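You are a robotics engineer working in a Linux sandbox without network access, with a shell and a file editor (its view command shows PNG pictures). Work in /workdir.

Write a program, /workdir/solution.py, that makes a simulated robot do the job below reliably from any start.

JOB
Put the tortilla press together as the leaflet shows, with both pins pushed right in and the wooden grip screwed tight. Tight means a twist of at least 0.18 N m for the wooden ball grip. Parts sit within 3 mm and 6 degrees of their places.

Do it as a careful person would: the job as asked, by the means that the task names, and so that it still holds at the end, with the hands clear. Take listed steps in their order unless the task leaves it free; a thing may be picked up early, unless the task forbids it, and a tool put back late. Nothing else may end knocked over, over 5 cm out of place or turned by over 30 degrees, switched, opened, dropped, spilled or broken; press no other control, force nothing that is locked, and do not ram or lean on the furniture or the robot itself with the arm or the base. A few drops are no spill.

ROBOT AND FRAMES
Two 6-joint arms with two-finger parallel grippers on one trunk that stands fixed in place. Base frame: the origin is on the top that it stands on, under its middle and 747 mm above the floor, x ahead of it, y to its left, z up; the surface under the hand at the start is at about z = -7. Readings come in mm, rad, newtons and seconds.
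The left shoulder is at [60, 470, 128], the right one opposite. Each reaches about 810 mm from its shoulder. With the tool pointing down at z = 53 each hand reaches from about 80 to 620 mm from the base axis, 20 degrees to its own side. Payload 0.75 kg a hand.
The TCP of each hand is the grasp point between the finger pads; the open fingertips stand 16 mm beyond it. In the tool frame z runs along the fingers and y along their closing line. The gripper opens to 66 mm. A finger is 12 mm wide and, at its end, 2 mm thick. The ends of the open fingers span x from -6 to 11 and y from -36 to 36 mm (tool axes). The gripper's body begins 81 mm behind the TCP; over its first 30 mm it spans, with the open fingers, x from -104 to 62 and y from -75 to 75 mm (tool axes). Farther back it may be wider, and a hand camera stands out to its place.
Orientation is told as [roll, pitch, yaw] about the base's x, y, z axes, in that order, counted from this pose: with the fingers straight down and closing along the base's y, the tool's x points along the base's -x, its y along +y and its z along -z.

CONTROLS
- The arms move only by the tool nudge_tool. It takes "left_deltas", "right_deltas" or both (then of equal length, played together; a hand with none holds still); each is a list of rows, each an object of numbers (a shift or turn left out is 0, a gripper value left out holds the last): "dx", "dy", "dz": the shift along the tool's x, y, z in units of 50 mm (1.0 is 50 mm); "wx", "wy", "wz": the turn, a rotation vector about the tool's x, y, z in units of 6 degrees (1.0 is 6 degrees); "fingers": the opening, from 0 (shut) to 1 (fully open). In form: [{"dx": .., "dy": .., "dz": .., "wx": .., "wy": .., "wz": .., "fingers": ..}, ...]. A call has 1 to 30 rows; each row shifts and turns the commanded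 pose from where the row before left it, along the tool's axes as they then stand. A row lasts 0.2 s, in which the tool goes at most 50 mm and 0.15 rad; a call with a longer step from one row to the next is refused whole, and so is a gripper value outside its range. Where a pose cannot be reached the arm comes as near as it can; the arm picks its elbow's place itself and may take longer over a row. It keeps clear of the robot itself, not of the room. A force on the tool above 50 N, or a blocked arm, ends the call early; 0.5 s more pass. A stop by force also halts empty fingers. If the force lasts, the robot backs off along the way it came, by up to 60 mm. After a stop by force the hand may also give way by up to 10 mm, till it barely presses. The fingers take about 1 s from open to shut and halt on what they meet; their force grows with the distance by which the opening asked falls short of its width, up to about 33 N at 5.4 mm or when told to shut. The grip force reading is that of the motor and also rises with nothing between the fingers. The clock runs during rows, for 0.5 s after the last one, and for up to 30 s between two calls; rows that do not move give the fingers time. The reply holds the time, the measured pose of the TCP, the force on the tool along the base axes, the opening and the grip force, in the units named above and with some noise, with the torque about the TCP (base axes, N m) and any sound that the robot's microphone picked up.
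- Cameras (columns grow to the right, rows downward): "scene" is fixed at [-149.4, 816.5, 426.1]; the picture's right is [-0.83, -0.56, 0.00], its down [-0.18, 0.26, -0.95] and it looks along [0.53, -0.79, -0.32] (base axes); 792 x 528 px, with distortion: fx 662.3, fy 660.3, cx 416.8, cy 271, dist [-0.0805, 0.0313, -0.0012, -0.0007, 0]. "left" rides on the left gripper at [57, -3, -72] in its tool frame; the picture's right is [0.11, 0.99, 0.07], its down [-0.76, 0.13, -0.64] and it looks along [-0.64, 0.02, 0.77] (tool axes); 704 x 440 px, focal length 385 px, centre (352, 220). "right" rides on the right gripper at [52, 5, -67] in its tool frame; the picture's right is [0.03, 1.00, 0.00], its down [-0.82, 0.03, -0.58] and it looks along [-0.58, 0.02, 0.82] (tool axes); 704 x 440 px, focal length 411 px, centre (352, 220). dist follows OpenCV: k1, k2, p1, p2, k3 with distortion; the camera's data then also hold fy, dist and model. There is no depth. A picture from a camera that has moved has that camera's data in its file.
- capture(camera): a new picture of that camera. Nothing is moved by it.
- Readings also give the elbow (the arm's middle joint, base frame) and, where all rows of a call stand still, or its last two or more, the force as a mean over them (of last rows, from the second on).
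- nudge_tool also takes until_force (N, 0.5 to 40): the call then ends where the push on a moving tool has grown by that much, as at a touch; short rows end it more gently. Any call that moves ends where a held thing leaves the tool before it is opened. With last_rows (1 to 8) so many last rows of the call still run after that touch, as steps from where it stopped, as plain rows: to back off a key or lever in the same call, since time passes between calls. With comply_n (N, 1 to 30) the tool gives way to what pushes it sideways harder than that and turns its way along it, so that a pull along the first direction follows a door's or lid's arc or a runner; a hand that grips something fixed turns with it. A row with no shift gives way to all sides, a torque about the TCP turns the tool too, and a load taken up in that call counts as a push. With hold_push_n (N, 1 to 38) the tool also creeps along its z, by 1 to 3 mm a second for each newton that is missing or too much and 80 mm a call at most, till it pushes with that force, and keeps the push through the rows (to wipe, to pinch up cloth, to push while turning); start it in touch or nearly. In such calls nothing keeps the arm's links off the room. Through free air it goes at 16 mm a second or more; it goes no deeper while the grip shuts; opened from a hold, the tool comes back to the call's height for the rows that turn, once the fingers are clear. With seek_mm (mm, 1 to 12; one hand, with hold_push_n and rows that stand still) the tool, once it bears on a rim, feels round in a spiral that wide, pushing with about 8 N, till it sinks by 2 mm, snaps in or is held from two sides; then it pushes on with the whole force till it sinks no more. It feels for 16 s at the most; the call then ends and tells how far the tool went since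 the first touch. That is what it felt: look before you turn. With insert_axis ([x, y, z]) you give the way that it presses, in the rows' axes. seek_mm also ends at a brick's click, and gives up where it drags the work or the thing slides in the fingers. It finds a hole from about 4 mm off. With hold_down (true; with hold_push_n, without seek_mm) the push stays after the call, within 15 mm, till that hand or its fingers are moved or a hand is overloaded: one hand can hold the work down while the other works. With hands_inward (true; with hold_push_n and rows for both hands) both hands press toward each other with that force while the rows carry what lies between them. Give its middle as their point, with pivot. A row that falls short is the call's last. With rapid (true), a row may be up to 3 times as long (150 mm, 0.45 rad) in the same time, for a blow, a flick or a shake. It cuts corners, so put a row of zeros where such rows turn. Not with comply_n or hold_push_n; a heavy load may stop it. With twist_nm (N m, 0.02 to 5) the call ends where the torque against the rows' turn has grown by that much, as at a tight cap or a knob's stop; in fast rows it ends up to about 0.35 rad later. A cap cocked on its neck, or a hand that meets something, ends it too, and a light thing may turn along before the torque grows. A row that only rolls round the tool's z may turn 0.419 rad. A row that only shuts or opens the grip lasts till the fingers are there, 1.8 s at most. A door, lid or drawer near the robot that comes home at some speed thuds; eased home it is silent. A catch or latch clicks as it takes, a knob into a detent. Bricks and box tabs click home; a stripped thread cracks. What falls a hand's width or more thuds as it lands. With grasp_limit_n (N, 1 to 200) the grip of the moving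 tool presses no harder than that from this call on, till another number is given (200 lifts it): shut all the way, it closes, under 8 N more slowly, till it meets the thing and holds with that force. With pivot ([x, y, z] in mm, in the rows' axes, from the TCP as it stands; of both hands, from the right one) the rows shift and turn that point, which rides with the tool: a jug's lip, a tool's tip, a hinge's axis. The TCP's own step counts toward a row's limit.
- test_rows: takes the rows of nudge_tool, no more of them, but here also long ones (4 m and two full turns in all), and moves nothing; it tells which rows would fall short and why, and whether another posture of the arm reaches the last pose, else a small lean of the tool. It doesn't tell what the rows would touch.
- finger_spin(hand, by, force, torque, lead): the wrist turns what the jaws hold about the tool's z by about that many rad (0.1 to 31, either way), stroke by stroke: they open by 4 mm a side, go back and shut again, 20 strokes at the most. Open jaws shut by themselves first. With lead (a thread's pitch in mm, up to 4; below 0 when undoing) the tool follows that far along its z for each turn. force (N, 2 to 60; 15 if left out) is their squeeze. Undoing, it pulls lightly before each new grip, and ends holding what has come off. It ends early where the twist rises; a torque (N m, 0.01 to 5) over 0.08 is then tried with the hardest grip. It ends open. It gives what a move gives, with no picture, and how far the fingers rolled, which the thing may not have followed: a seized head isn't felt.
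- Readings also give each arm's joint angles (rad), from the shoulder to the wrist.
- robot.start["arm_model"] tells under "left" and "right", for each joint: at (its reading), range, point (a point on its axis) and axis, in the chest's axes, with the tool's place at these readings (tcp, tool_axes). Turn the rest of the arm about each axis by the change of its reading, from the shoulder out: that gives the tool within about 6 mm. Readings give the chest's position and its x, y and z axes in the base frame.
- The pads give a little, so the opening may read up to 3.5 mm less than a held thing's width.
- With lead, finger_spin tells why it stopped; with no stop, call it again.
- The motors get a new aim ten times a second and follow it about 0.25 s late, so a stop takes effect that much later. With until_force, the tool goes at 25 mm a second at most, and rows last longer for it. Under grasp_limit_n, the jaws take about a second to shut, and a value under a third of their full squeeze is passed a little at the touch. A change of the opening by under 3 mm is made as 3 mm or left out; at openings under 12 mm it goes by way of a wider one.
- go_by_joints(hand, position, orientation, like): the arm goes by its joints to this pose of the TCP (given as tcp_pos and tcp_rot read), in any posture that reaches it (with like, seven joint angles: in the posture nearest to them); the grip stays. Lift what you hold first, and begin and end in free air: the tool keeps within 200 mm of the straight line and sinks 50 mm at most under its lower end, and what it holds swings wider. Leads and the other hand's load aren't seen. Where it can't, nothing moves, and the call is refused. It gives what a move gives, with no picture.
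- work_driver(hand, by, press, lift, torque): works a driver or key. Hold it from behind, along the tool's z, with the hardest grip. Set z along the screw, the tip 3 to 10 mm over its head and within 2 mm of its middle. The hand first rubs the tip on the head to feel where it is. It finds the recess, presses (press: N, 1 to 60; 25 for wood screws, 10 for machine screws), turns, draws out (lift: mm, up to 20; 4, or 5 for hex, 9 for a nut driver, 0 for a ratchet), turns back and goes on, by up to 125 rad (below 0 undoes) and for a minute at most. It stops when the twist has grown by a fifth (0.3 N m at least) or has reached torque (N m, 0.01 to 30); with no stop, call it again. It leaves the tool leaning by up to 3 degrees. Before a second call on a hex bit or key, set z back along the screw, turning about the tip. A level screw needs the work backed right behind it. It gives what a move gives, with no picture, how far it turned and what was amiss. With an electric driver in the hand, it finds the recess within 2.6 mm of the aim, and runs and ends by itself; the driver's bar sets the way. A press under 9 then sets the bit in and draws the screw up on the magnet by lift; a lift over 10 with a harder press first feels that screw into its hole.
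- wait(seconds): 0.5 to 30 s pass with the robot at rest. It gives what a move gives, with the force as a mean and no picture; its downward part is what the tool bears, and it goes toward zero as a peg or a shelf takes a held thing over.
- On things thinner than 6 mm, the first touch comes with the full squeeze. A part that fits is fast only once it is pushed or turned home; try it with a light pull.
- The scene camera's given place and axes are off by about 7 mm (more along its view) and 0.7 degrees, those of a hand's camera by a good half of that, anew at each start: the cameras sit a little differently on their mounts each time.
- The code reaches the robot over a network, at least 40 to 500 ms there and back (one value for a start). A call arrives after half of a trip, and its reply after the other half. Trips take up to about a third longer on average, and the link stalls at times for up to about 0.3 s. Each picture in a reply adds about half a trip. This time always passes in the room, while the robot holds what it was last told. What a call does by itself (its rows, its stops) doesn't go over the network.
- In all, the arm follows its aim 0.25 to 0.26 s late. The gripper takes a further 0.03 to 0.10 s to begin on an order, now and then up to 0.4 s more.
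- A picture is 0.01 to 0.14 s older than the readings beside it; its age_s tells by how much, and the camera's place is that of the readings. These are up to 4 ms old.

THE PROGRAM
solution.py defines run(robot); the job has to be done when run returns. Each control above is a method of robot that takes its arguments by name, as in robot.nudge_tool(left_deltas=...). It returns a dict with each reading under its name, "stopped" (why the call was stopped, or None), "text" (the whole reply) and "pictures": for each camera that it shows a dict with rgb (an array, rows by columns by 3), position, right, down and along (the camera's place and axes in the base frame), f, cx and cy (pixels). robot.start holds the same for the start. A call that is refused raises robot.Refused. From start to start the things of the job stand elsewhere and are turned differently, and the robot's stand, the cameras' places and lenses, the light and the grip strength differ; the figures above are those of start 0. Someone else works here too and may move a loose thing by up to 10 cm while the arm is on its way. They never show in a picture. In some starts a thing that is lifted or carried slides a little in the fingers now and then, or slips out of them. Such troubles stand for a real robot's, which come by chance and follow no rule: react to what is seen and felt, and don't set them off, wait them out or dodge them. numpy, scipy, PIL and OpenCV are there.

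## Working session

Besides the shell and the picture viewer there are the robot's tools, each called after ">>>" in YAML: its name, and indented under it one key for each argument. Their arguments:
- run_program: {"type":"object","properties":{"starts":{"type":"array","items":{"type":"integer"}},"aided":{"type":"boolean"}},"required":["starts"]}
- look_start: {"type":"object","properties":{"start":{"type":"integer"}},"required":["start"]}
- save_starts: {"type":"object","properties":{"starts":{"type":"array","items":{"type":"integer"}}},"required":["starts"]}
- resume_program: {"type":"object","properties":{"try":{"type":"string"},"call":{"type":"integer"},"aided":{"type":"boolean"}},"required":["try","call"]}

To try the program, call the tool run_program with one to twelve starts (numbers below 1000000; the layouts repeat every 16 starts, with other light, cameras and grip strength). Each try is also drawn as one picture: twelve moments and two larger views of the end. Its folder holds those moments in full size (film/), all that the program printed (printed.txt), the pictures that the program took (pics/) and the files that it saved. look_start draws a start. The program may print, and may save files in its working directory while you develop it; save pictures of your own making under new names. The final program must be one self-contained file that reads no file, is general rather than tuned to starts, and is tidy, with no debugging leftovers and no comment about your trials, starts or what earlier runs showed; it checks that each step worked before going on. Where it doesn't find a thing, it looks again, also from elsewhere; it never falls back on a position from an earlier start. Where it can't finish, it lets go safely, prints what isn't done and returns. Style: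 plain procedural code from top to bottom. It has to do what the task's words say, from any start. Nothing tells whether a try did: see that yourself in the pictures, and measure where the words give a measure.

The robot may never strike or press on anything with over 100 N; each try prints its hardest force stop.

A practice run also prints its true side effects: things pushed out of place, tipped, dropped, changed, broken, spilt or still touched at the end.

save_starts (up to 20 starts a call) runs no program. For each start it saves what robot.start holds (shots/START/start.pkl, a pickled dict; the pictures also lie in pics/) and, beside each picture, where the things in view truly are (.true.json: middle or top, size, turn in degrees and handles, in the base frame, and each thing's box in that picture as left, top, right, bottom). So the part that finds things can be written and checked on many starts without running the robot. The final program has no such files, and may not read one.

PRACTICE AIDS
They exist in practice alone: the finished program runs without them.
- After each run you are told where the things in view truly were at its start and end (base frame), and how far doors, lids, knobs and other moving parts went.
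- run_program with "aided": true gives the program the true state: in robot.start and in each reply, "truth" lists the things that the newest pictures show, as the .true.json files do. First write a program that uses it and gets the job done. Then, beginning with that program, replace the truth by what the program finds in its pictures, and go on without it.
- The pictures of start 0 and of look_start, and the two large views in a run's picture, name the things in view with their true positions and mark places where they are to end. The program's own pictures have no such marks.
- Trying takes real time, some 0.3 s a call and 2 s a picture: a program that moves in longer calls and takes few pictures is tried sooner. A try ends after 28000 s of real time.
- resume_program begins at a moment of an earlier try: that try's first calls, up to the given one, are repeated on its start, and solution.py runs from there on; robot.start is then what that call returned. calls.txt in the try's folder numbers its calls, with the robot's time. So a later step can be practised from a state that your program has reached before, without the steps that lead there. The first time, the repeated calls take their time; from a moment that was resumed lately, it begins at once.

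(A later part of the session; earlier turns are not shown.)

View /tmp/m0.png

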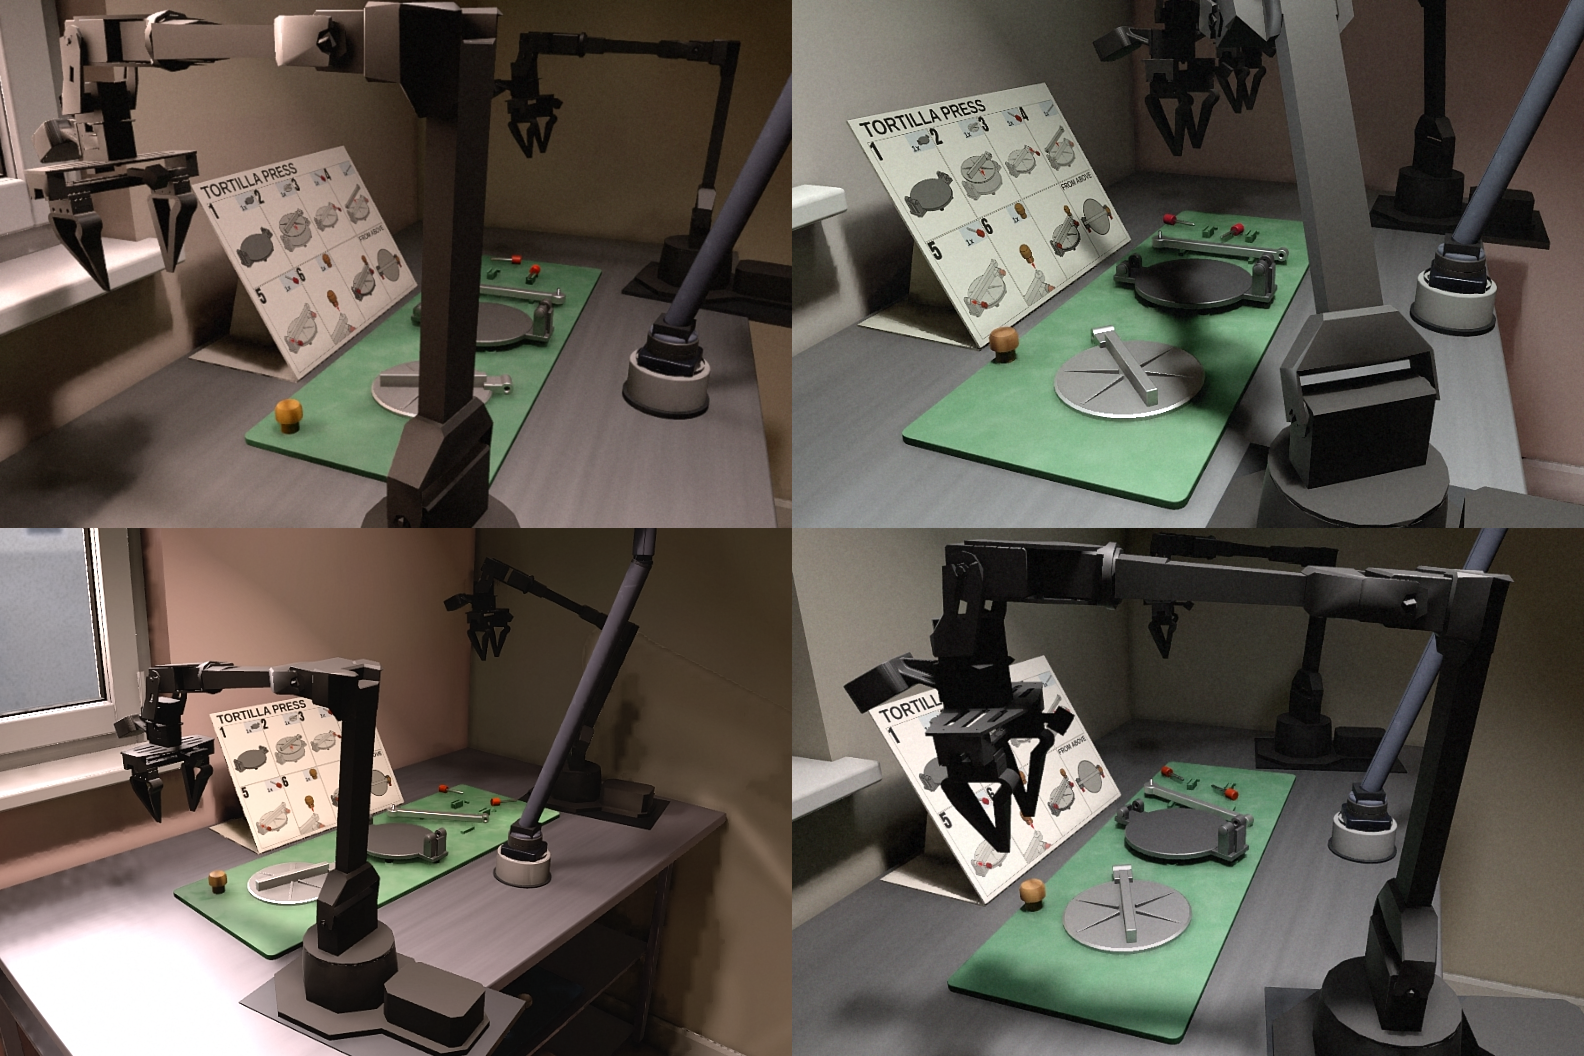

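View /tmp/m1.png

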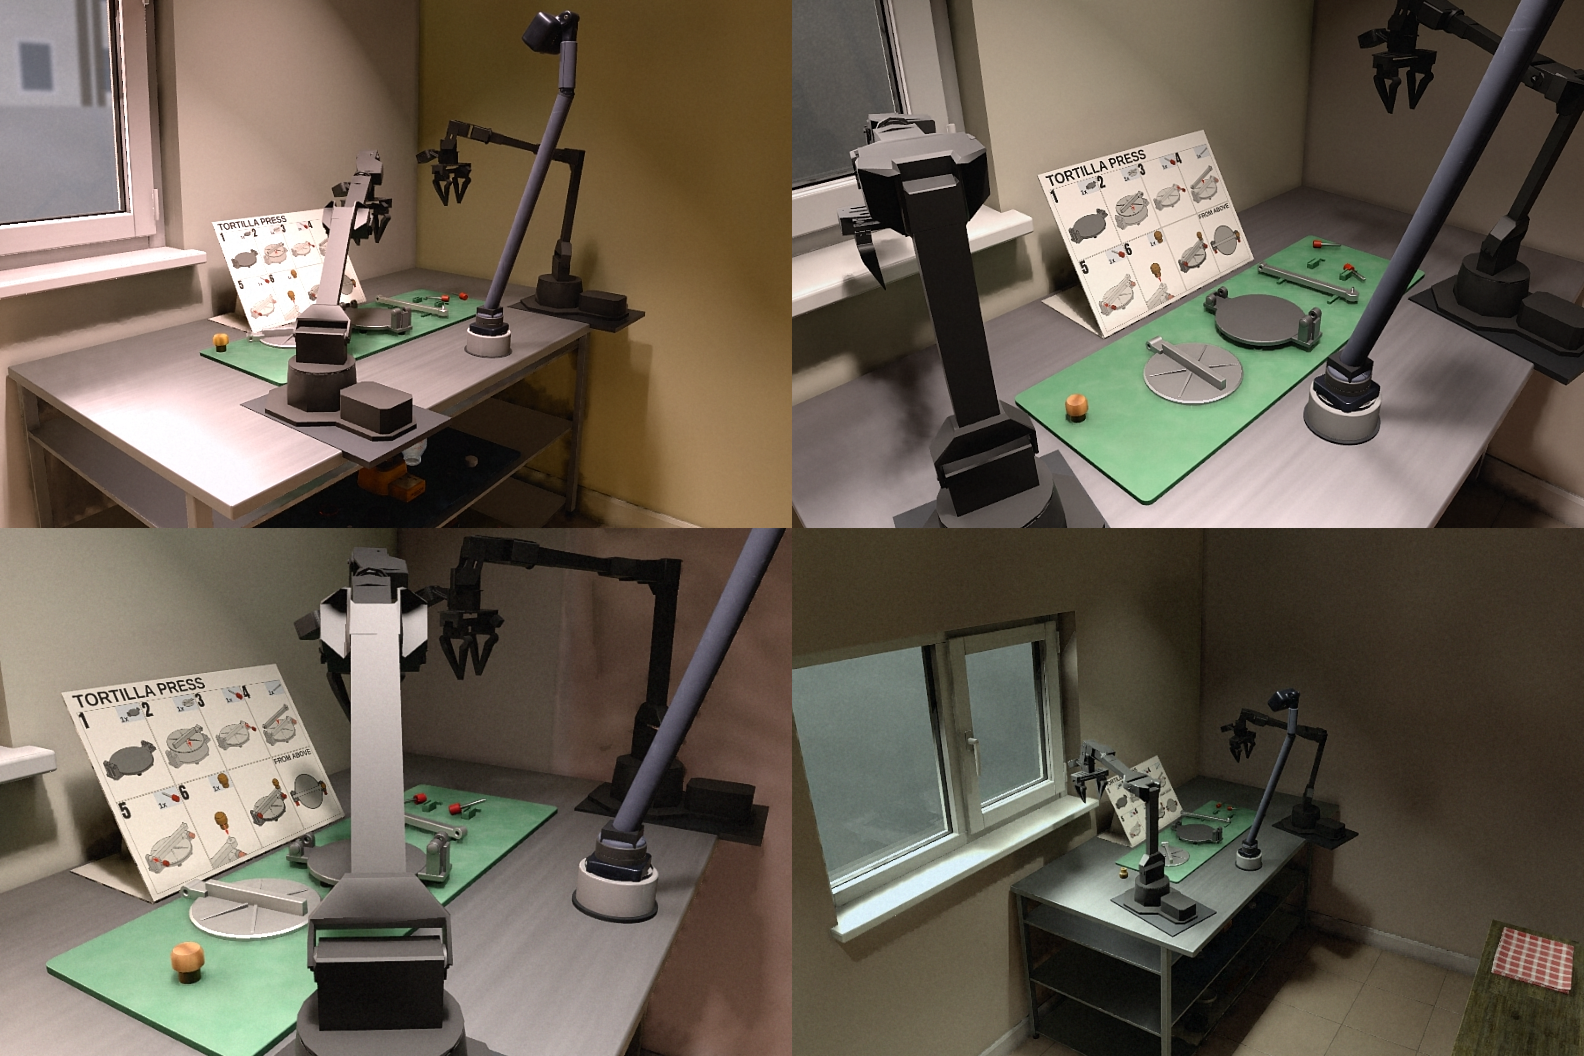

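View /tmp/m2.png

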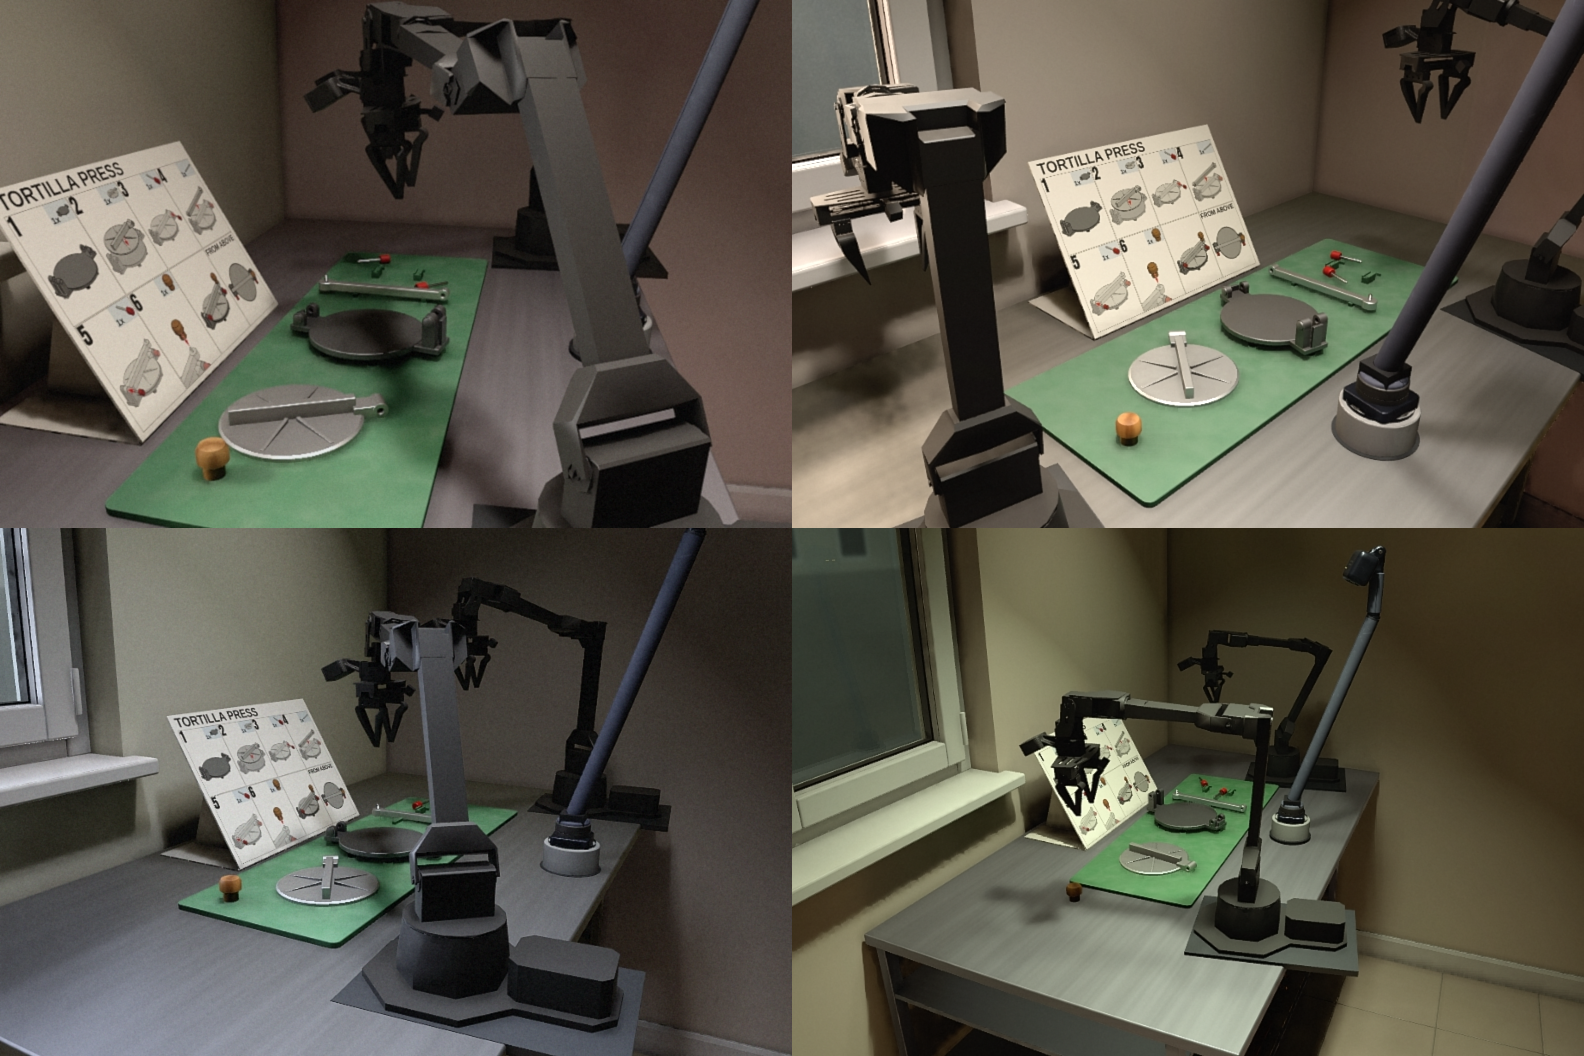

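View /tmp/m3.png

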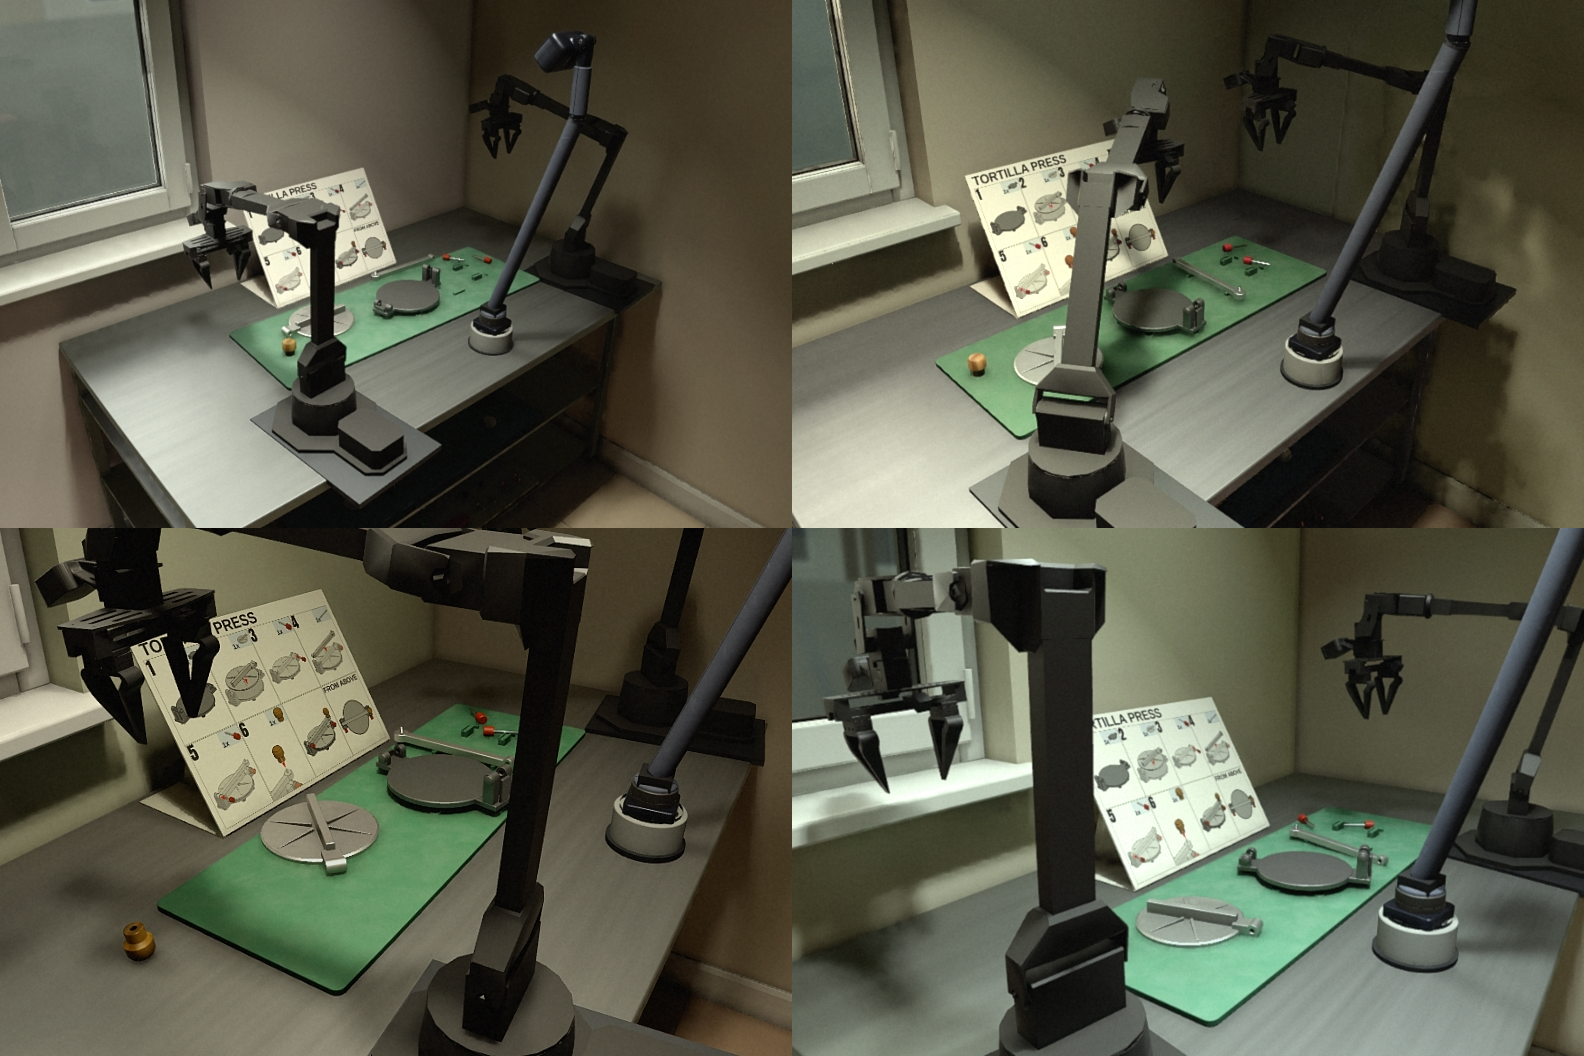

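```bash
mkdir -p /workdir/dev; cd /workdir; cat > dev/probe_lib.py <<'E'
import numpy as np, pickle, time
from scipy.spatial.transform import Rotation as Rot
R0=np.diag([-1.,1,-1])
def rpy2R(r): return Rot.from_euler('xyz',r).as_matrix()@R0
def R2rpy(R): return Rot.from_matrix(R@R0).as_euler('xyz')
LOG=[]
class St: pass
S=St()
def note(tag,r):
    S.r=r
    d={k:v for k,v in r.items() if k not in('pictures',)}
    d['pictures']={c:{k:v for k,v in p.items()} for c,p in r.get('pictures',{}).items()}
    d['tag']=tag; d['cmd']={h:(S.cmd[h][0].copy(),S.cmd[h][1].copy()) for h in S.cmd}
    LOG.append(d); return r
def meas(h,r=None):
    r=r or S.r
    return np.array(r[h+'_tcp_pos']),rpy2R(r[h+'_tcp_rot'])
def init(robot):
    S.robot=robot; S.r=robot.start
    S.cmd={h:meas(h) for h in('left','right')}
    note('start',robot.start)
def rows_to(h,p,R,step=40,turn=0.13,fingers=None):
    p0,Ra=S.cmd[h]; p=np.array(p,float)
    w=Rot.from_matrix(Ra.T@R).as_rotvec()
    n=int(max(1,np.ceil(np.linalg.norm(p-p0)/step),np.ceil(np.linalg.norm(w)/turn)))
    rows=[];Rc=Ra
    for i in range(n):
        d=Rc.T@(p-p0)/n/50; ww=np.degrees(w/n)/6
        row=dict(dx=d[0],dy=d[1],dz=d[2],wx=ww[0],wy=ww[1],wz=ww[2])
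        row={k:float(v) for k,v in row.items()}
        if fingers is not None: row['fingers']=fingers
        rows.append(row); Rc=Rc@Rot.from_rotvec(w/n).as_matrix()
    return rows
def move(h,p,R,step=40,turn=0.13,fingers=None,still=0,**kw):
    rows=rows_to(h,p,R,step,turn,fingers)+[{}]*still
    S.cmd[h]=(np.array(p,float),R)
    for i in range(0,len(rows),30):
        r=note('move '+h,S.robot.nudge_tool(**{h+'_deltas':rows[i:i+30]},**kw))
    pm,Rm=meas(h)
    print(h,'t',r['t'],'cmd',np.round(p,1),'err',np.round(pm-p,1),'rot',np.round(np.degrees(Rot.from_matrix(Rm@R.T).as_rotvec()),2),'F',r[h+'_ft_force'],'open',r[h+'_opening'],r['stopped'],list(r['pictures']))
    return r
def cap(c):
    return note('cap '+c,S.robot.capture(camera=c))
def save():
    pickle.dump(LOG,open('log.pkl','wb'))
def D(roll=0,pitch=0,yaw=0): return rpy2R(np.radians([roll,pitch,yaw]))
E
cat dev/probe_lib.py > solution.py; cat >> solution.py <<'E'
def run(robot):
    init(robot)
    print([m for m in dir(robot) if not m.startswith('_')])
    print(robot.start.get('truth'))
    try:
        r=move('left',[380,90,230],D(0,-20,0)); print(r['text']); print(r.keys())
        r=cap('left'); print(r['text']); print(r.keys())
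        move('left',[450,190,230],D(0,-20,0)); cap('left')
        move('left',[450,0,230],D(0,-20,0)); cap('left')
        move('left',[430,0,130],D(0,-20,0)); cap('left')
        move('left',[430,190,130],D(0,-20,0)); cap('left')
        move('left',[300,200,200],D(0,30,0)); cap('left')
        move('left',[300,200,200],D(0,30,0)); 
        move('left',[300,200,200],D(0,30,0)); 
        move('left',[300,300,200],D(0,30,0),fingers=0); cap('left')
        move('right',[330,-150,200],D(0,30,0)); cap('right')
        move('right',[330,30,200],D(0,30,0)); cap('right')
    finally: save()
E
```

```text
(no output)
```

>>> run_program:
  starts: [1]
  aided: true

```text
start 1: the program ran to its end; ended at 17 s after 20 calls; force stops 0; side effects: none; picture: runs/003_start1/film.png
truly, at the start (base frame, mm): tortilla press base middle [342.0, 61.0, 35.0], turned -89.0 degrees; press top plate middle [329.0, 295.0, 16.0], turned -134.0 degrees; hinge pin middle [370.0, -180.0, 12.0], turned -102.0 degrees; press lever middle [360.0, -86.0, 22.0], turned -88.0 degrees; hinge pin middle [476.0, -208.0, 12.0], turned -14.0 degrees; wooden ball grip middle [470.0, 315.0, 21.0], turned 127.0 degrees; green drying board middle [352.0, 77.0, 6.0], turned -88.0 degrees; tortilla press leaflet middle [622.0, 91.0, 126.0], turned -88.0 degrees
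truly, at the end (base frame, mm): tortilla press base middle [342.0, 61.0, 35.0], turned -89.0 degrees; press top plate middle [329.0, 295.0, 16.0], turned -134.0 degrees; hinge pin middle [370.0, -180.0, 12.0], turned -102.0 degrees; press lever middle [360.0, -86.0, 22.0], turned -88.0 degrees; hinge pin middle [476.0, -208.0, 12.0], turned -14.0 degrees; wooden ball grip middle [470.0, 315.0, 21.0], turned 127.0 degrees; green drying board middle [352.0, 77.0, 6.0], turned -88.0 degrees; tortilla press leaflet middle [622.0, 91.0, 126.0], turned -88.0 degrees
 0, 'foot_top_z': [-6.0, 259.0]}]
left t 1.2 cmd [380  90 230] err [ 2.  -0.9 -5.2] rot [ 0.49  0.86 -0.11] F [5.8, -7.3, 2.6] open 66.0 None []
t: 1.2
left_tcp_pos: [382.0, 89.1, 224.8]
left_tcp_rot: [0.009, -0.334, -0.005]
left_ft_force: [5.8, -7.3, 2.6]
left_ft_torque: [0.02, 0.07, -0.03]
left_opening: 66.0
left_grip_force: 0.1
left_joint angles: [0.981, 0.361, 0.0, 1.124, -0.281, 1.477, 0.976]
left_elbow: [150.0, 335.9, 388.2]
right_tcp_pos: [377.4, -243.3, 224.4]
right_tcp_rot: [-0.014, 0.017, 0.003]
right_ft_force: [-2.1, -0.3, -1.4]
right_ft_torque: [0.01, -0.07, -0.01]
right_opening: 66.0
right_grip_force: 0.0
right_joint angles: [0.62, 0.119, 0.0, 1.435, 0.0, 1.611, 0.614]
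right_elbow: [137.1, -414.9, 418.9]
left joints allow a turn about the tool's z of: [4.014, -1.92]
chest position: [-0.1, 0.0, 127.9]
chest axes: [[1.0, 0.0, 0.0], [0.0, 1.0, 0.0], [0.0, 0.0, 1.0]]
dict_keys(['stopped', 'text', 't', 'left_tcp_pos', 'left_tcp_rot', 'left_ft_force', 'left_ft_torque', 'left_opening', 'left_grip_force', 'left_joint angles', 'left_elbow', 'right_tcp_pos', 'right_tcp_rot', 'right_ft_force', 'right_ft_torque', 'right_opening', 'right_grip_force', 'right_joint angles', 'right_elbow', "left joints allow a turn about the tool's z of", 'chest position', 'chest axes', 'truth', 'pictures'])
taken
dict_keys(['stopped', 'text', 'taken', 'truth', 'pictures'])
left t 2.9 cmd [450 190 230] err [ 1.1 -1.7 -6.4] rot [0.11 0.81 0.21] F [5.5, -4.7, 2.2] open 66.0 None []
left t 4.7 cmd [450   0 230] err [-2.5 45.2 -5.2] rot [0.38 0.81 0.02] F [-3.5, 3.6, -1.3] open 66.0 None []
left t 6.4 cmd [430   0 130] err [ 0.1 42.8 -9.9] rot [0.65 0.69 0.06] F [7.0, -7.8, 1.1] open 66.0 None []
left t 8.3 cmd [430 190 130] err [-1.7 43.8 -3.4] rot [-0.22  0.4   0.44] F [3.3, -4.4, -0.6] open 66.0 None []
left t 10.6 cmd [300 200 200] err [-3.8 46.2 -0.5] rot [-0.55 -0.6  -0.26] F [-4.4, 2.7, -2.0] open 66.0 None []
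left t 11.6 cmd [300 200 200] err [-3.9 46.1  0. ] rot [-0.55 -0.38 -0.32] F [-5.3, 2.9, -1.9] open 66.0 None []
left t 12.5 cmd [300 200 200] err [-3.9 46.1  0. ] rot [-0.55 -0.38 -0.32] F [-5.2, 2.4, -1.5] open 66.0 None []
left t 13.7 cmd [300 300 200] err [ 0.3 41.8 -2. ] rot [-0.5   0.02  0.17] F [3.6, -1.0, 0.1] open 0.0 None []
right t 15.4 cmd [ 330 -150  200] err [ 1.9 -3.7  1.6] rot [-0.25 -0.61 -0.2 ] F [-4.6, -3.1, -2.2] open 66.0 None []
right t 16.9 cmd [330  30 200] err [  3.6 -95.7   3. ] rot [ 0.1  -0.72  0.12] F [-3.9, -4.5, -1.6] open 66.0 None []
```

```bash
cd /workdir; ls -R runs/003_start1 | head -60; cat runs/003_start1/calls.txt | cut -c1-200; head -c 1500 runs/003_start1/printed.txt; python3 -c "
import pickle
L=pickle.load(open('runs/003_start1/log.pkl','rb'))
for i,d in enumerate(L):
    print(i,d['tag'],[l for l in d['text'].split('\n') if not l.startswith(('left_','right_','chest','t:'))])
"
```

```text
runs/003_start1:
calls.txt
film
film.png
log.pkl
pics
printed.txt
solution.py

runs/003_start1/film:
00_0s.png
01_0s.png
02_6s.png
03_6s.png
04_6s.png
05_12s.png
06_12s.png
07_17s.png
08_17s.png
09_17s.png
10_17s.png
11_17s.png

runs/003_start1/pics:
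000_left.json
000_left.png
000_right.json
000_right.png
000_scene.json
000_scene.png
002_left.json
002_left.png
004_left.json
004_left.png
006_left.json
006_left.png
009_left.json
009_left.png
011_left.json
011_left.png
013_left.json
013_left.png
018_left.json
018_left.png
020_right.json
020_right.png
023_right.json
023_right.png
1 1.2 s nudge_tool
2 1.4 s capture
3 2.9 s nudge_tool
4 3.0 s capture
5 4.7 s nudge_tool
6 4.8 s capture
7 6.4 s nudge_tool
8 6.5 s capture
9 8.3 s nudge_tool
10 8.4 s capture
11 10.6 s nudge_tool
12 10.7 s capture
13 11.6 s nudge_tool
14 12.5 s nudge_tool
15 13.7 s nudge_tool
16 13.9 s capture
17 15.4 s nudge_tool
18 15.5 s capture
19 16.9 s nudge_tool
20 17.0 s capture
['Refused', 'start']
[{'name': 'tortilla press base', 'centre': [342.0, 61.0, 35.0], 'size': [163.0, 225.0, 63.0], 'yaw': -89.0, 'tilt': 0, 'foot_top_z': [3.0, 66.0]}, {'name': 'press top plate', 'centre': [329.0, 295.0, 16.0], 'size': [159.0, 186.0, 25.0], 'yaw': -134.0, 'tilt': 0, 'foot_top_z': [3.0, 28.0]}, {'name': 'hinge pin', 'centre': [370.0, -180.0, 12.0], 'size': [64.0, 18.0, 18.0], 'yaw': -102.0, 'tilt': 0, 'foot_top_z': [3.0, 21.0]}, {'name': 'press lever', 'centre': [360.0, -86.0, 22.0], 'size': [26.0, 224.0, 25.0], 'yaw': -88.0, 'tilt': 0, 'foot_top_z': [10.0, 35.0]}, {'name': 'hinge pin', 'centre': [476.0, -208.0, 12.0], 'size': [64.0, 18.0, 18.0], 'yaw': -14.0, 'tilt': 0, 'foot_top_z': [3.0, 21.0]}, {'name': 'wooden ball grip', 'centre': [470.0, 315.0, 21.0], 'size': [32.0, 32.0, 36.0], 'yaw': 127.0, 'tilt': 0, 'foot_top_z': [3.0, 39.0]}, {'name': 'green drying board', 'centre': [352.0, 77.0, 6.0], 'size': [785.0, 285.0, 24.0], 'yaw': -88.0, 'tilt': 0, 'foot_top_z': [-6.0, 18.0]}, {'name': 'tortilla press leaflet', 'centre': [622.0, 91.0, 126.0], 'size': [420.0, 193.0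, 265.0], 'yaw': -88.0, 'tilt': 0, 'foot_top_z': [-6.0, 259.0]}]
left t 1.2 cmd [380  90 230] err [ 2.  -0.9 -5.2] rot [ 0.49  0.86 -0.11] F [5.8, -7.3, 2.6] open 66.0 None []
t: 1.2
left_tcp_pos: [382.0, 89.1, 224.8]
left_tcp_rot: [0.009, -0.334, -0.005]
left_ft_force: [5.8, -7.3, 2.6]
left_ft_torque: [0.02, 0.07, -0.03]
left_opening: 66.0
left_grip_force: 0.1
left_joint angles: [0.981, 0.361, 0.00 start []
1 move left ["left joints allow a turn about the tool's z of: [4.014, -1.92]"]
2 cap left ['taken']
3 move left ["left joints allow a turn about the tool's z of: [3.665, -2.269]"]
4 cap left ['taken']
5 move left ['left hand out of reach, approached as far as the arm can: row 4 (row 4: the arm is stretched; short by 8.0 mm and 0.0 rad)', "left joints allow a turn about the tool's z of: [3.84, -2.094]"]
6 cap left ['taken']
7 move left ["left joints allow a turn about the tool's z of: [4.014, -1.92]"]
8 cap left ['taken']
9 move left ["left joints allow a turn about the tool's z of: [3.84, -2.269]"]
10 cap left ['taken']
11 move left ["left joints allow a turn about the tool's z of: [3.665, -2.443]"]
12 cap left ['taken']
13 move left ["left joints allow a turn about the tool's z of: [3.665, -2.443]"]
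14 move left ["left joints allow a turn about the tool's z of: [3.665, -2.443]"]
15 move left ["left joints allow a turn about the tool's z of: [3.316, -2.618]"]
16 cap left ['taken']
17 move right ["right joints allow a turn about the tool's z of: [2.269, -3.84]"]
18 cap right ['taken']
19 move right ['right hand out of reach, approached as far as the arm can: row 3 (row 3: joint 5 at its end (1 is at the shoulder); short by 24.0 mm and 0.0 rad)', "right joints allow a turn about the tool's z of: [1.92, -4.014]"]
20 cap right ['taken']
```

View /workdir/runs/003_start1/film.png

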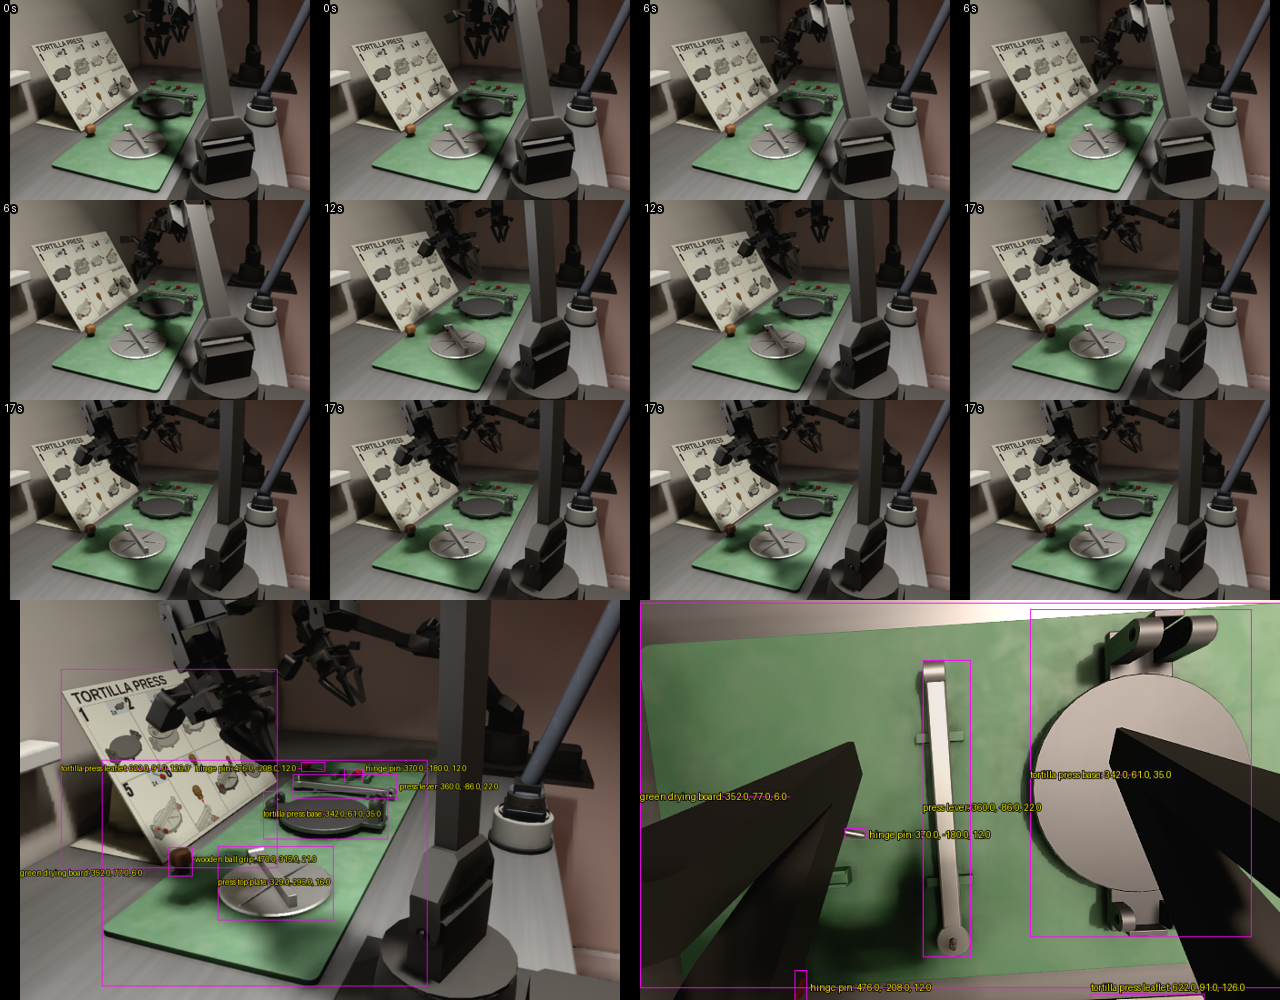

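```bash
cd /workdir; cat > dev/mont.py <<'E'
import sys,cv2,numpy as np
# usage: mont.py out cols scale rot files...
out,cols,sc,rot=sys.argv[1],int(sys.argv[2]),float(sys.argv[3]),int(sys.argv[4])
ims=[]
for f in sys.argv[5:]:
    im=cv2.imread(f)
    if rot: im=im[::-1,::-1].copy()
    im=cv2.resize(im,(int(704*sc),int(440*sc)),interpolation=cv2.INTER_AREA if sc<1 else cv2.INTER_CUBIC)
    cv2.putText(im,f.split('/')[-1][:-4],(4,14),0,0.5,(0,255,255),1); ims.append(im)
while len(ims)%cols: ims.append(ims[0]*0)
cv2.imwrite(out,np.vstack([np.hstack(ims[i:i+cols]) for i in range(0,len(ims),cols)]))
E
p=runs/003_start1/pics; python3 dev/mont.py /tmp/m.png 2 1.1 1 $p/002_left.png $p/004_left.png $p/009_left.png $p/011_left.png
```

```text
(no output)
```

View /tmp/m.png

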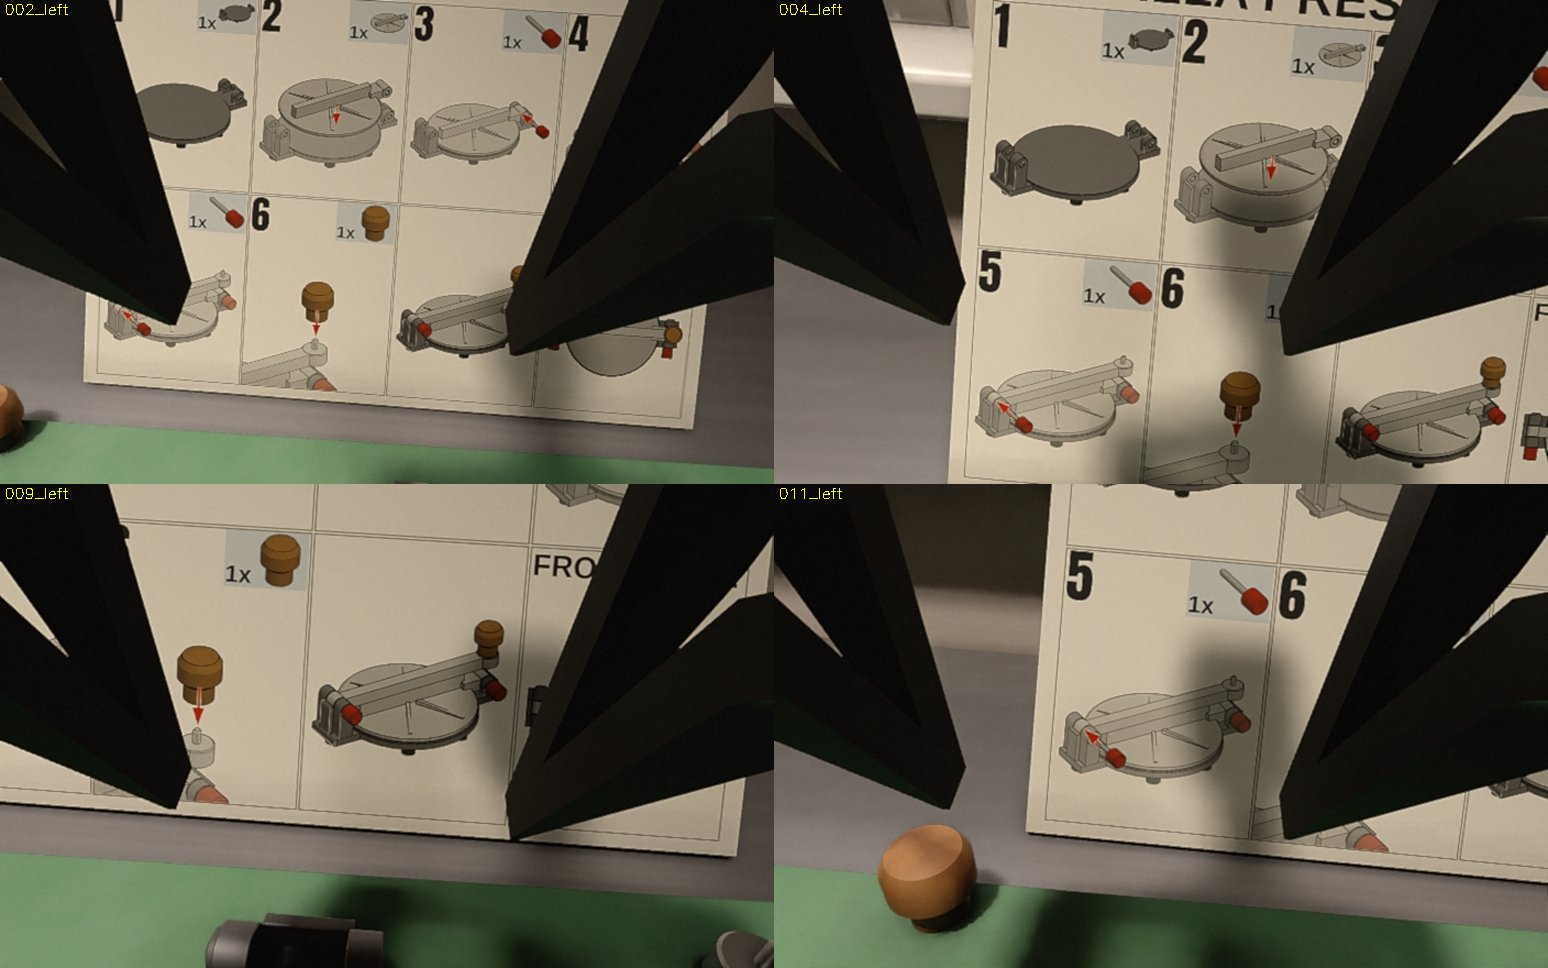

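```bash
cd /workdir; cat > /tmp/k.py <<'E'
import pickle,numpy as np
from scipy.spatial.transform import Rotation as Rot
np.set_printoptions(precision=3,suppress=True,linewidth=150)
R0=np.diag([-1.,1,-1])
for s in [0,1,2,7]:
  d=pickle.load(open(f'shots/{s}/start.pkl','rb'))
  for h in ['left','right']:
    m=d['arm_model'][h]
    P=np.array(m['point']+[m['tcp']]);A=np.array(m['axis']);T=np.array(m['tool_axes']).T
    for i in range(7):
        R=Rot.from_rotvec(-A[i]*m['at'][i]).as_matrix()
        P[i+1:]=(P[i+1:]-P[i])@R.T+P[i];A[i+1:]=A[i+1:]@R.T;T=R@T
    if s<2: print(s,h,P[3:].round(1).tolist(),A.round(2).tolist(),T.round(2).tolist(),m['range'])
for s in range(16):
  d=pickle.load(open(f'shots/{s}/start.pkl','rb'))
  for h in ['left','right']:
    p=d['pictures'][h];R=Rot.from_euler('xyz',d[h+'_tcp_rot']).as_matrix()@R0
    print(s,h,(R.T@(p['position']-d[h+'_tcp_pos'])).round(1),(R.T@p['right']).round(2),(R.T@p['along']).round(2),p['f'],p['cx'],p['cy'],p['rgb'].shape,p.get('dist'),int(p['rgb'].mean()))
E
python3 /tmp/k.py; p=runs/003_start1/pics; python3 dev/mont.py /tmp/m.png 2 1 1 $p/013_left.png $p/018_left.png $p/020_right.png $p/023_right.png
```

```text
0 left [[119.6, 470.0, 300.1], [119.6, 470.0, 500.0], [119.6, 470.0, 600.0], [119.7, 470.0, 704.8], [119.6, 470.0, 799.8]] [[0.0, 0.0, -1.0], [0.0, 1.0, 0.0], [0.0, 0.0, 0.0], [0.0, 1.0, -0.0], [-0.0, -0.0, -1.0], [-0.0, 1.0, -0.0], [-0.0, -0.0, -1.0]] [[1.0, 0.0, -0.0], [-0.0, 1.0, 0.0], [0.0, -0.0, 1.0]] [[-3.05433, 3.05433], [-1.81514, 1.22173], [0.0, 0.0], [0.03491, 3.10669], [-3.05433, 3.05433], [-1.8326, 2.19911], [-3.05433, 3.05433]]
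0 right [[119.5, -470.0, 300.0], [119.5, -470.0, 500.0], [119.5, -470.0, 600.0], [119.5, -470.0, 704.7], [119.5, -470.0, 799.8]] [[0.0, 0.0, 1.0], [-0.0, 1.0, 0.0], [0.0, 0.0, 0.0], [-0.0, 1.0, 0.0], [0.0, 0.0, 1.0], [0.0, 1.0, -0.0], [0.0, 0.0, 1.0]] [[1.0, -0.0, -0.0], [0.0, 1.0, 0.0], [0.0, 0.0, 1.0]] [[-3.05433, 3.05433], [-1.81514, 1.22173], [0.0, 0.0], [0.03491, 3.10669], [-3.05433, 3.05433], [-1.8326, 2.19911], [-3.05433, 3.05433]]
1 left [[119.5, 470.0, 300.1], [119.5, 470.0, 500.1], [119.6, 470.0, 600.0], [119.6, 470.0, 704.8], [119.4, 470.0, 799.8]] [[0.0, 0.0, -1.0], [-0.0, 1.0, 0.0], [0.0, 0.0, 0.0], [-0.0, 1.0, 0.0], [0.0, 0.0, -1.0], [-0.0, 1.0, -0.0], [0.0, -0.0, -1.0]] [[1.0, 0.0, -0.0], [-0.0, 1.0, 0.0], [0.0, -0.0, 1.0]] [[-3.05433, 3.05433], [-1.81514, 1.22173], [0.0, 0.0], [0.03491, 3.10669], [-3.05433, 3.05433], [-1.8326, 2.19911], [-3.05433, 3.05433]]
1 right [[119.6, -470.0, 300.0], [119.6, -470.1, 500.0], [119.5, -470.0, 600.0], [119.5, -470.1, 704.8], [119.5, -470.0, 799.7]] [[0.0, 0.0, 1.0], [-0.0, 1.0, 0.0], [0.0, 0.0, 0.0], [-0.0, 1.0, 0.0], [0.0, -0.0, 1.0], [-0.0, 1.0, 0.0], [0.0, -0.0, 1.0]] [[1.0, -0.0, -0.0], [0.0, 1.0, -0.0], [0.0, 0.0, 1.0]] [[-3.05433, 3.05433], [-1.81514, 1.22173], [0.0, 0.0], [0.03491, 3.10669], [-3.05433, 3.05433], [-1.8326, 2.19911], [-3.05433, 3.05433]]
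0 left [ 56.2  -4.6 -71.9] [0.11 0.99 0.07] [-0.64  0.02  0.77] 384.6 352.0 220.0 (440, 704, 3) None 94
0 right [ 53.7   5.8 -67.1] [0.03 1.   0.  ] [-0.58  0.02  0.82] 411.2 352.0 220.0 (440, 704, 3) None 59
1 left [ 52.   -6.  -66.1] [0.07 1.   0.05] [-0.62 -0.    0.79] 429.6 352.0 220.0 (440, 704, 3) None 85
1 right [ 53.8   2.2 -66.6] [-0.06  1.    0.03] [-0.6  -0.06  0.8 ] 400.2 352.0 220.0 (440, 704, 3) None 62
2 left [ 50.6   1.  -68.9] [0.11 0.99 0.02] [-0.59  0.05  0.81] 436.3 352.0 220.0 (440, 704, 3) None 126
2 right [ 58.3   3.5 -72.3] [0.01 1.   0.04] [-0.59 -0.03  0.81] 444.5 352.0 220.0 (440, 704, 3) None 64
3 left [ 52.   -1.8 -68.4] [ 0.05  1.   -0.06] [-0.56  0.07  0.83] 420.3 352.0 220.0 (440, 704, 3) None 95
3 right [ 51.8   6.4 -70.3] [0.01 1.   0.02] [-0.61 -0.01  0.79] 411.7 352.0 220.0 (440, 704, 3) None 57
4 left [ 51.9  -5.9 -68.1] [ 0.04  1.   -0.05] [-0.55  0.07  0.84] 393.2 352.0 220.0 (440, 704, 3) None 92
4 right [ 55.8   2.8 -71.3] [-0.07  1.    0.06] [-0.55 -0.09  0.83] 385.7 352.0 220.0 (440, 704, 3) None 73
5 left [ 45.2  -6.9 -66.1] [ 0.06  1.   -0.04] [-0.6   0.07  0.8 ] 436.2 352.0 220.0 (440, 704, 3) None 114
5 right [ 48.3  -2.3 -71. ] [-0.15  0.99  0.01] [-0.58 -0.1   0.81] 363.2 352.0 220.0 (440, 704, 3) None 80
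6 left [ 49.8  -9.4 -71.8] [ 0.06  1.   -0.04] [-0.62  0.07  0.78] 441.2 352.0 220.0 (440, 704, 3) None 118
6 right [ 51.9   8.7 -69.8] [-0.1   0.99 -0.07] [-0.56 -0.    0.83] 369.4 352.0 220.0 (440, 704, 3) None 74
7 left [ 46.6  -9.4 -68.9] [0.15 0.99 0.03] [-0.63  0.07  0.77] 412.5 352.0 220.0 (440, 704, 3) None 83
7 right [ 46.8   6.2 -67.4] [-0.09  1.    0.  ] [-0.56 -0.06  0.83] 434.9 352.0 220.0 (440, 704, 3) None 50
8 left [ 52.5  -3.6 -70.3] [0.08 0.99 0.09] [-0.63 -0.02  0.78] 379.5 352.0 220.0 (440, 704, 3) None 82
8 right [ 55.   -1.3 -69.4] [-0.02  1.   -0.02] [-0.63  0.    0.78] 359.0 352.0 220.0 (440, 704, 3) None 60
9 left [ 48.9  -4.  -68.6] [-0.04  1.   -0.  ] [-0.55 -0.02  0.84] 375.8 352.0 220.0 (440, 704, 3) None 101
9 right [ 53.4   6.1 -69.9] [-0.  1. -0.] [-0.61 -0.    0.79] 390.0 352.0 220.0 (440, 704, 3) None 70
10 left [ 50.3  -1.2 -66.5] [ 0.04  1.   -0.01] [-0.63  0.04  0.78] 407.5 352.0 220.0 (440, 704, 3) None 102
10 right [ 49.    7.  -72.2] [-0.04  1.   -0.07] [-0.55  0.04  0.83] 426.8 352.0 220.0 (440, 704, 3) None 78
11 left [ 50.9  -3.1 -67.6] [0.1  0.99 0.1 ] [-0.6  -0.02  0.8 ] 371.9 352.0 220.0 (440, 704, 3) None 100
11 right [ 49.1   3.1 -67.8] [0.01 1.   0.01] [-0.5  -0.01  0.86] 373.0 352.0 220.0 (440, 704, 3) None 71
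12 left [ 46.8 -10.7 -68. ] [ 0.12  0.99 -0.03] [-0.58  0.09  0.81] 434.2 352.0 220.0 (440, 704, 3) None 93
12 right [ 50.5   6.1 -67.9] [-0.07  1.    0.04] [-0.56 -0.07  0.83] 359.7 352.0 220.0 (440, 704, 3) None 57
13 left [ 52.1   1.2 -69.2] [-0.03  1.    0.01] [-0.53 -0.03  0.85] 376.0 352.0 220.0 (440, 704, 3) None 92
13 right [ 52.    1.7 -70.1] [0.02 1.   0.04] [-0.53 -0.02  0.85] 371.5 352.0 220.0 (440, 704, 3) None 65
14 left [ 51.1  -3.1 -67.6] [0.09 1.   0.02] [-0.59  0.03  0.81] 435.2 352.0 220.0 (440, 704, 3) None 75
14 right [ 48.5   1.2 -70.5] [-0.03  1.    0.03] [-0.58 -0.04  0.81] 449.6 352.0 220.0 (440, 704, 3) None 65
15 left [ 52.2  -8.4 -66.9] [-0.03  1.   -0.04] [-0.59  0.02  0.81] 417.0 352.0 220.0 (440, 704, 3) None 103
15 right [ 53.5   6.4 -72.6] [-0.09  0.99 -0.06] [-0.54  0.    0.84] 440.4 352.0 220.0 (440, 704, 3) None 94
```

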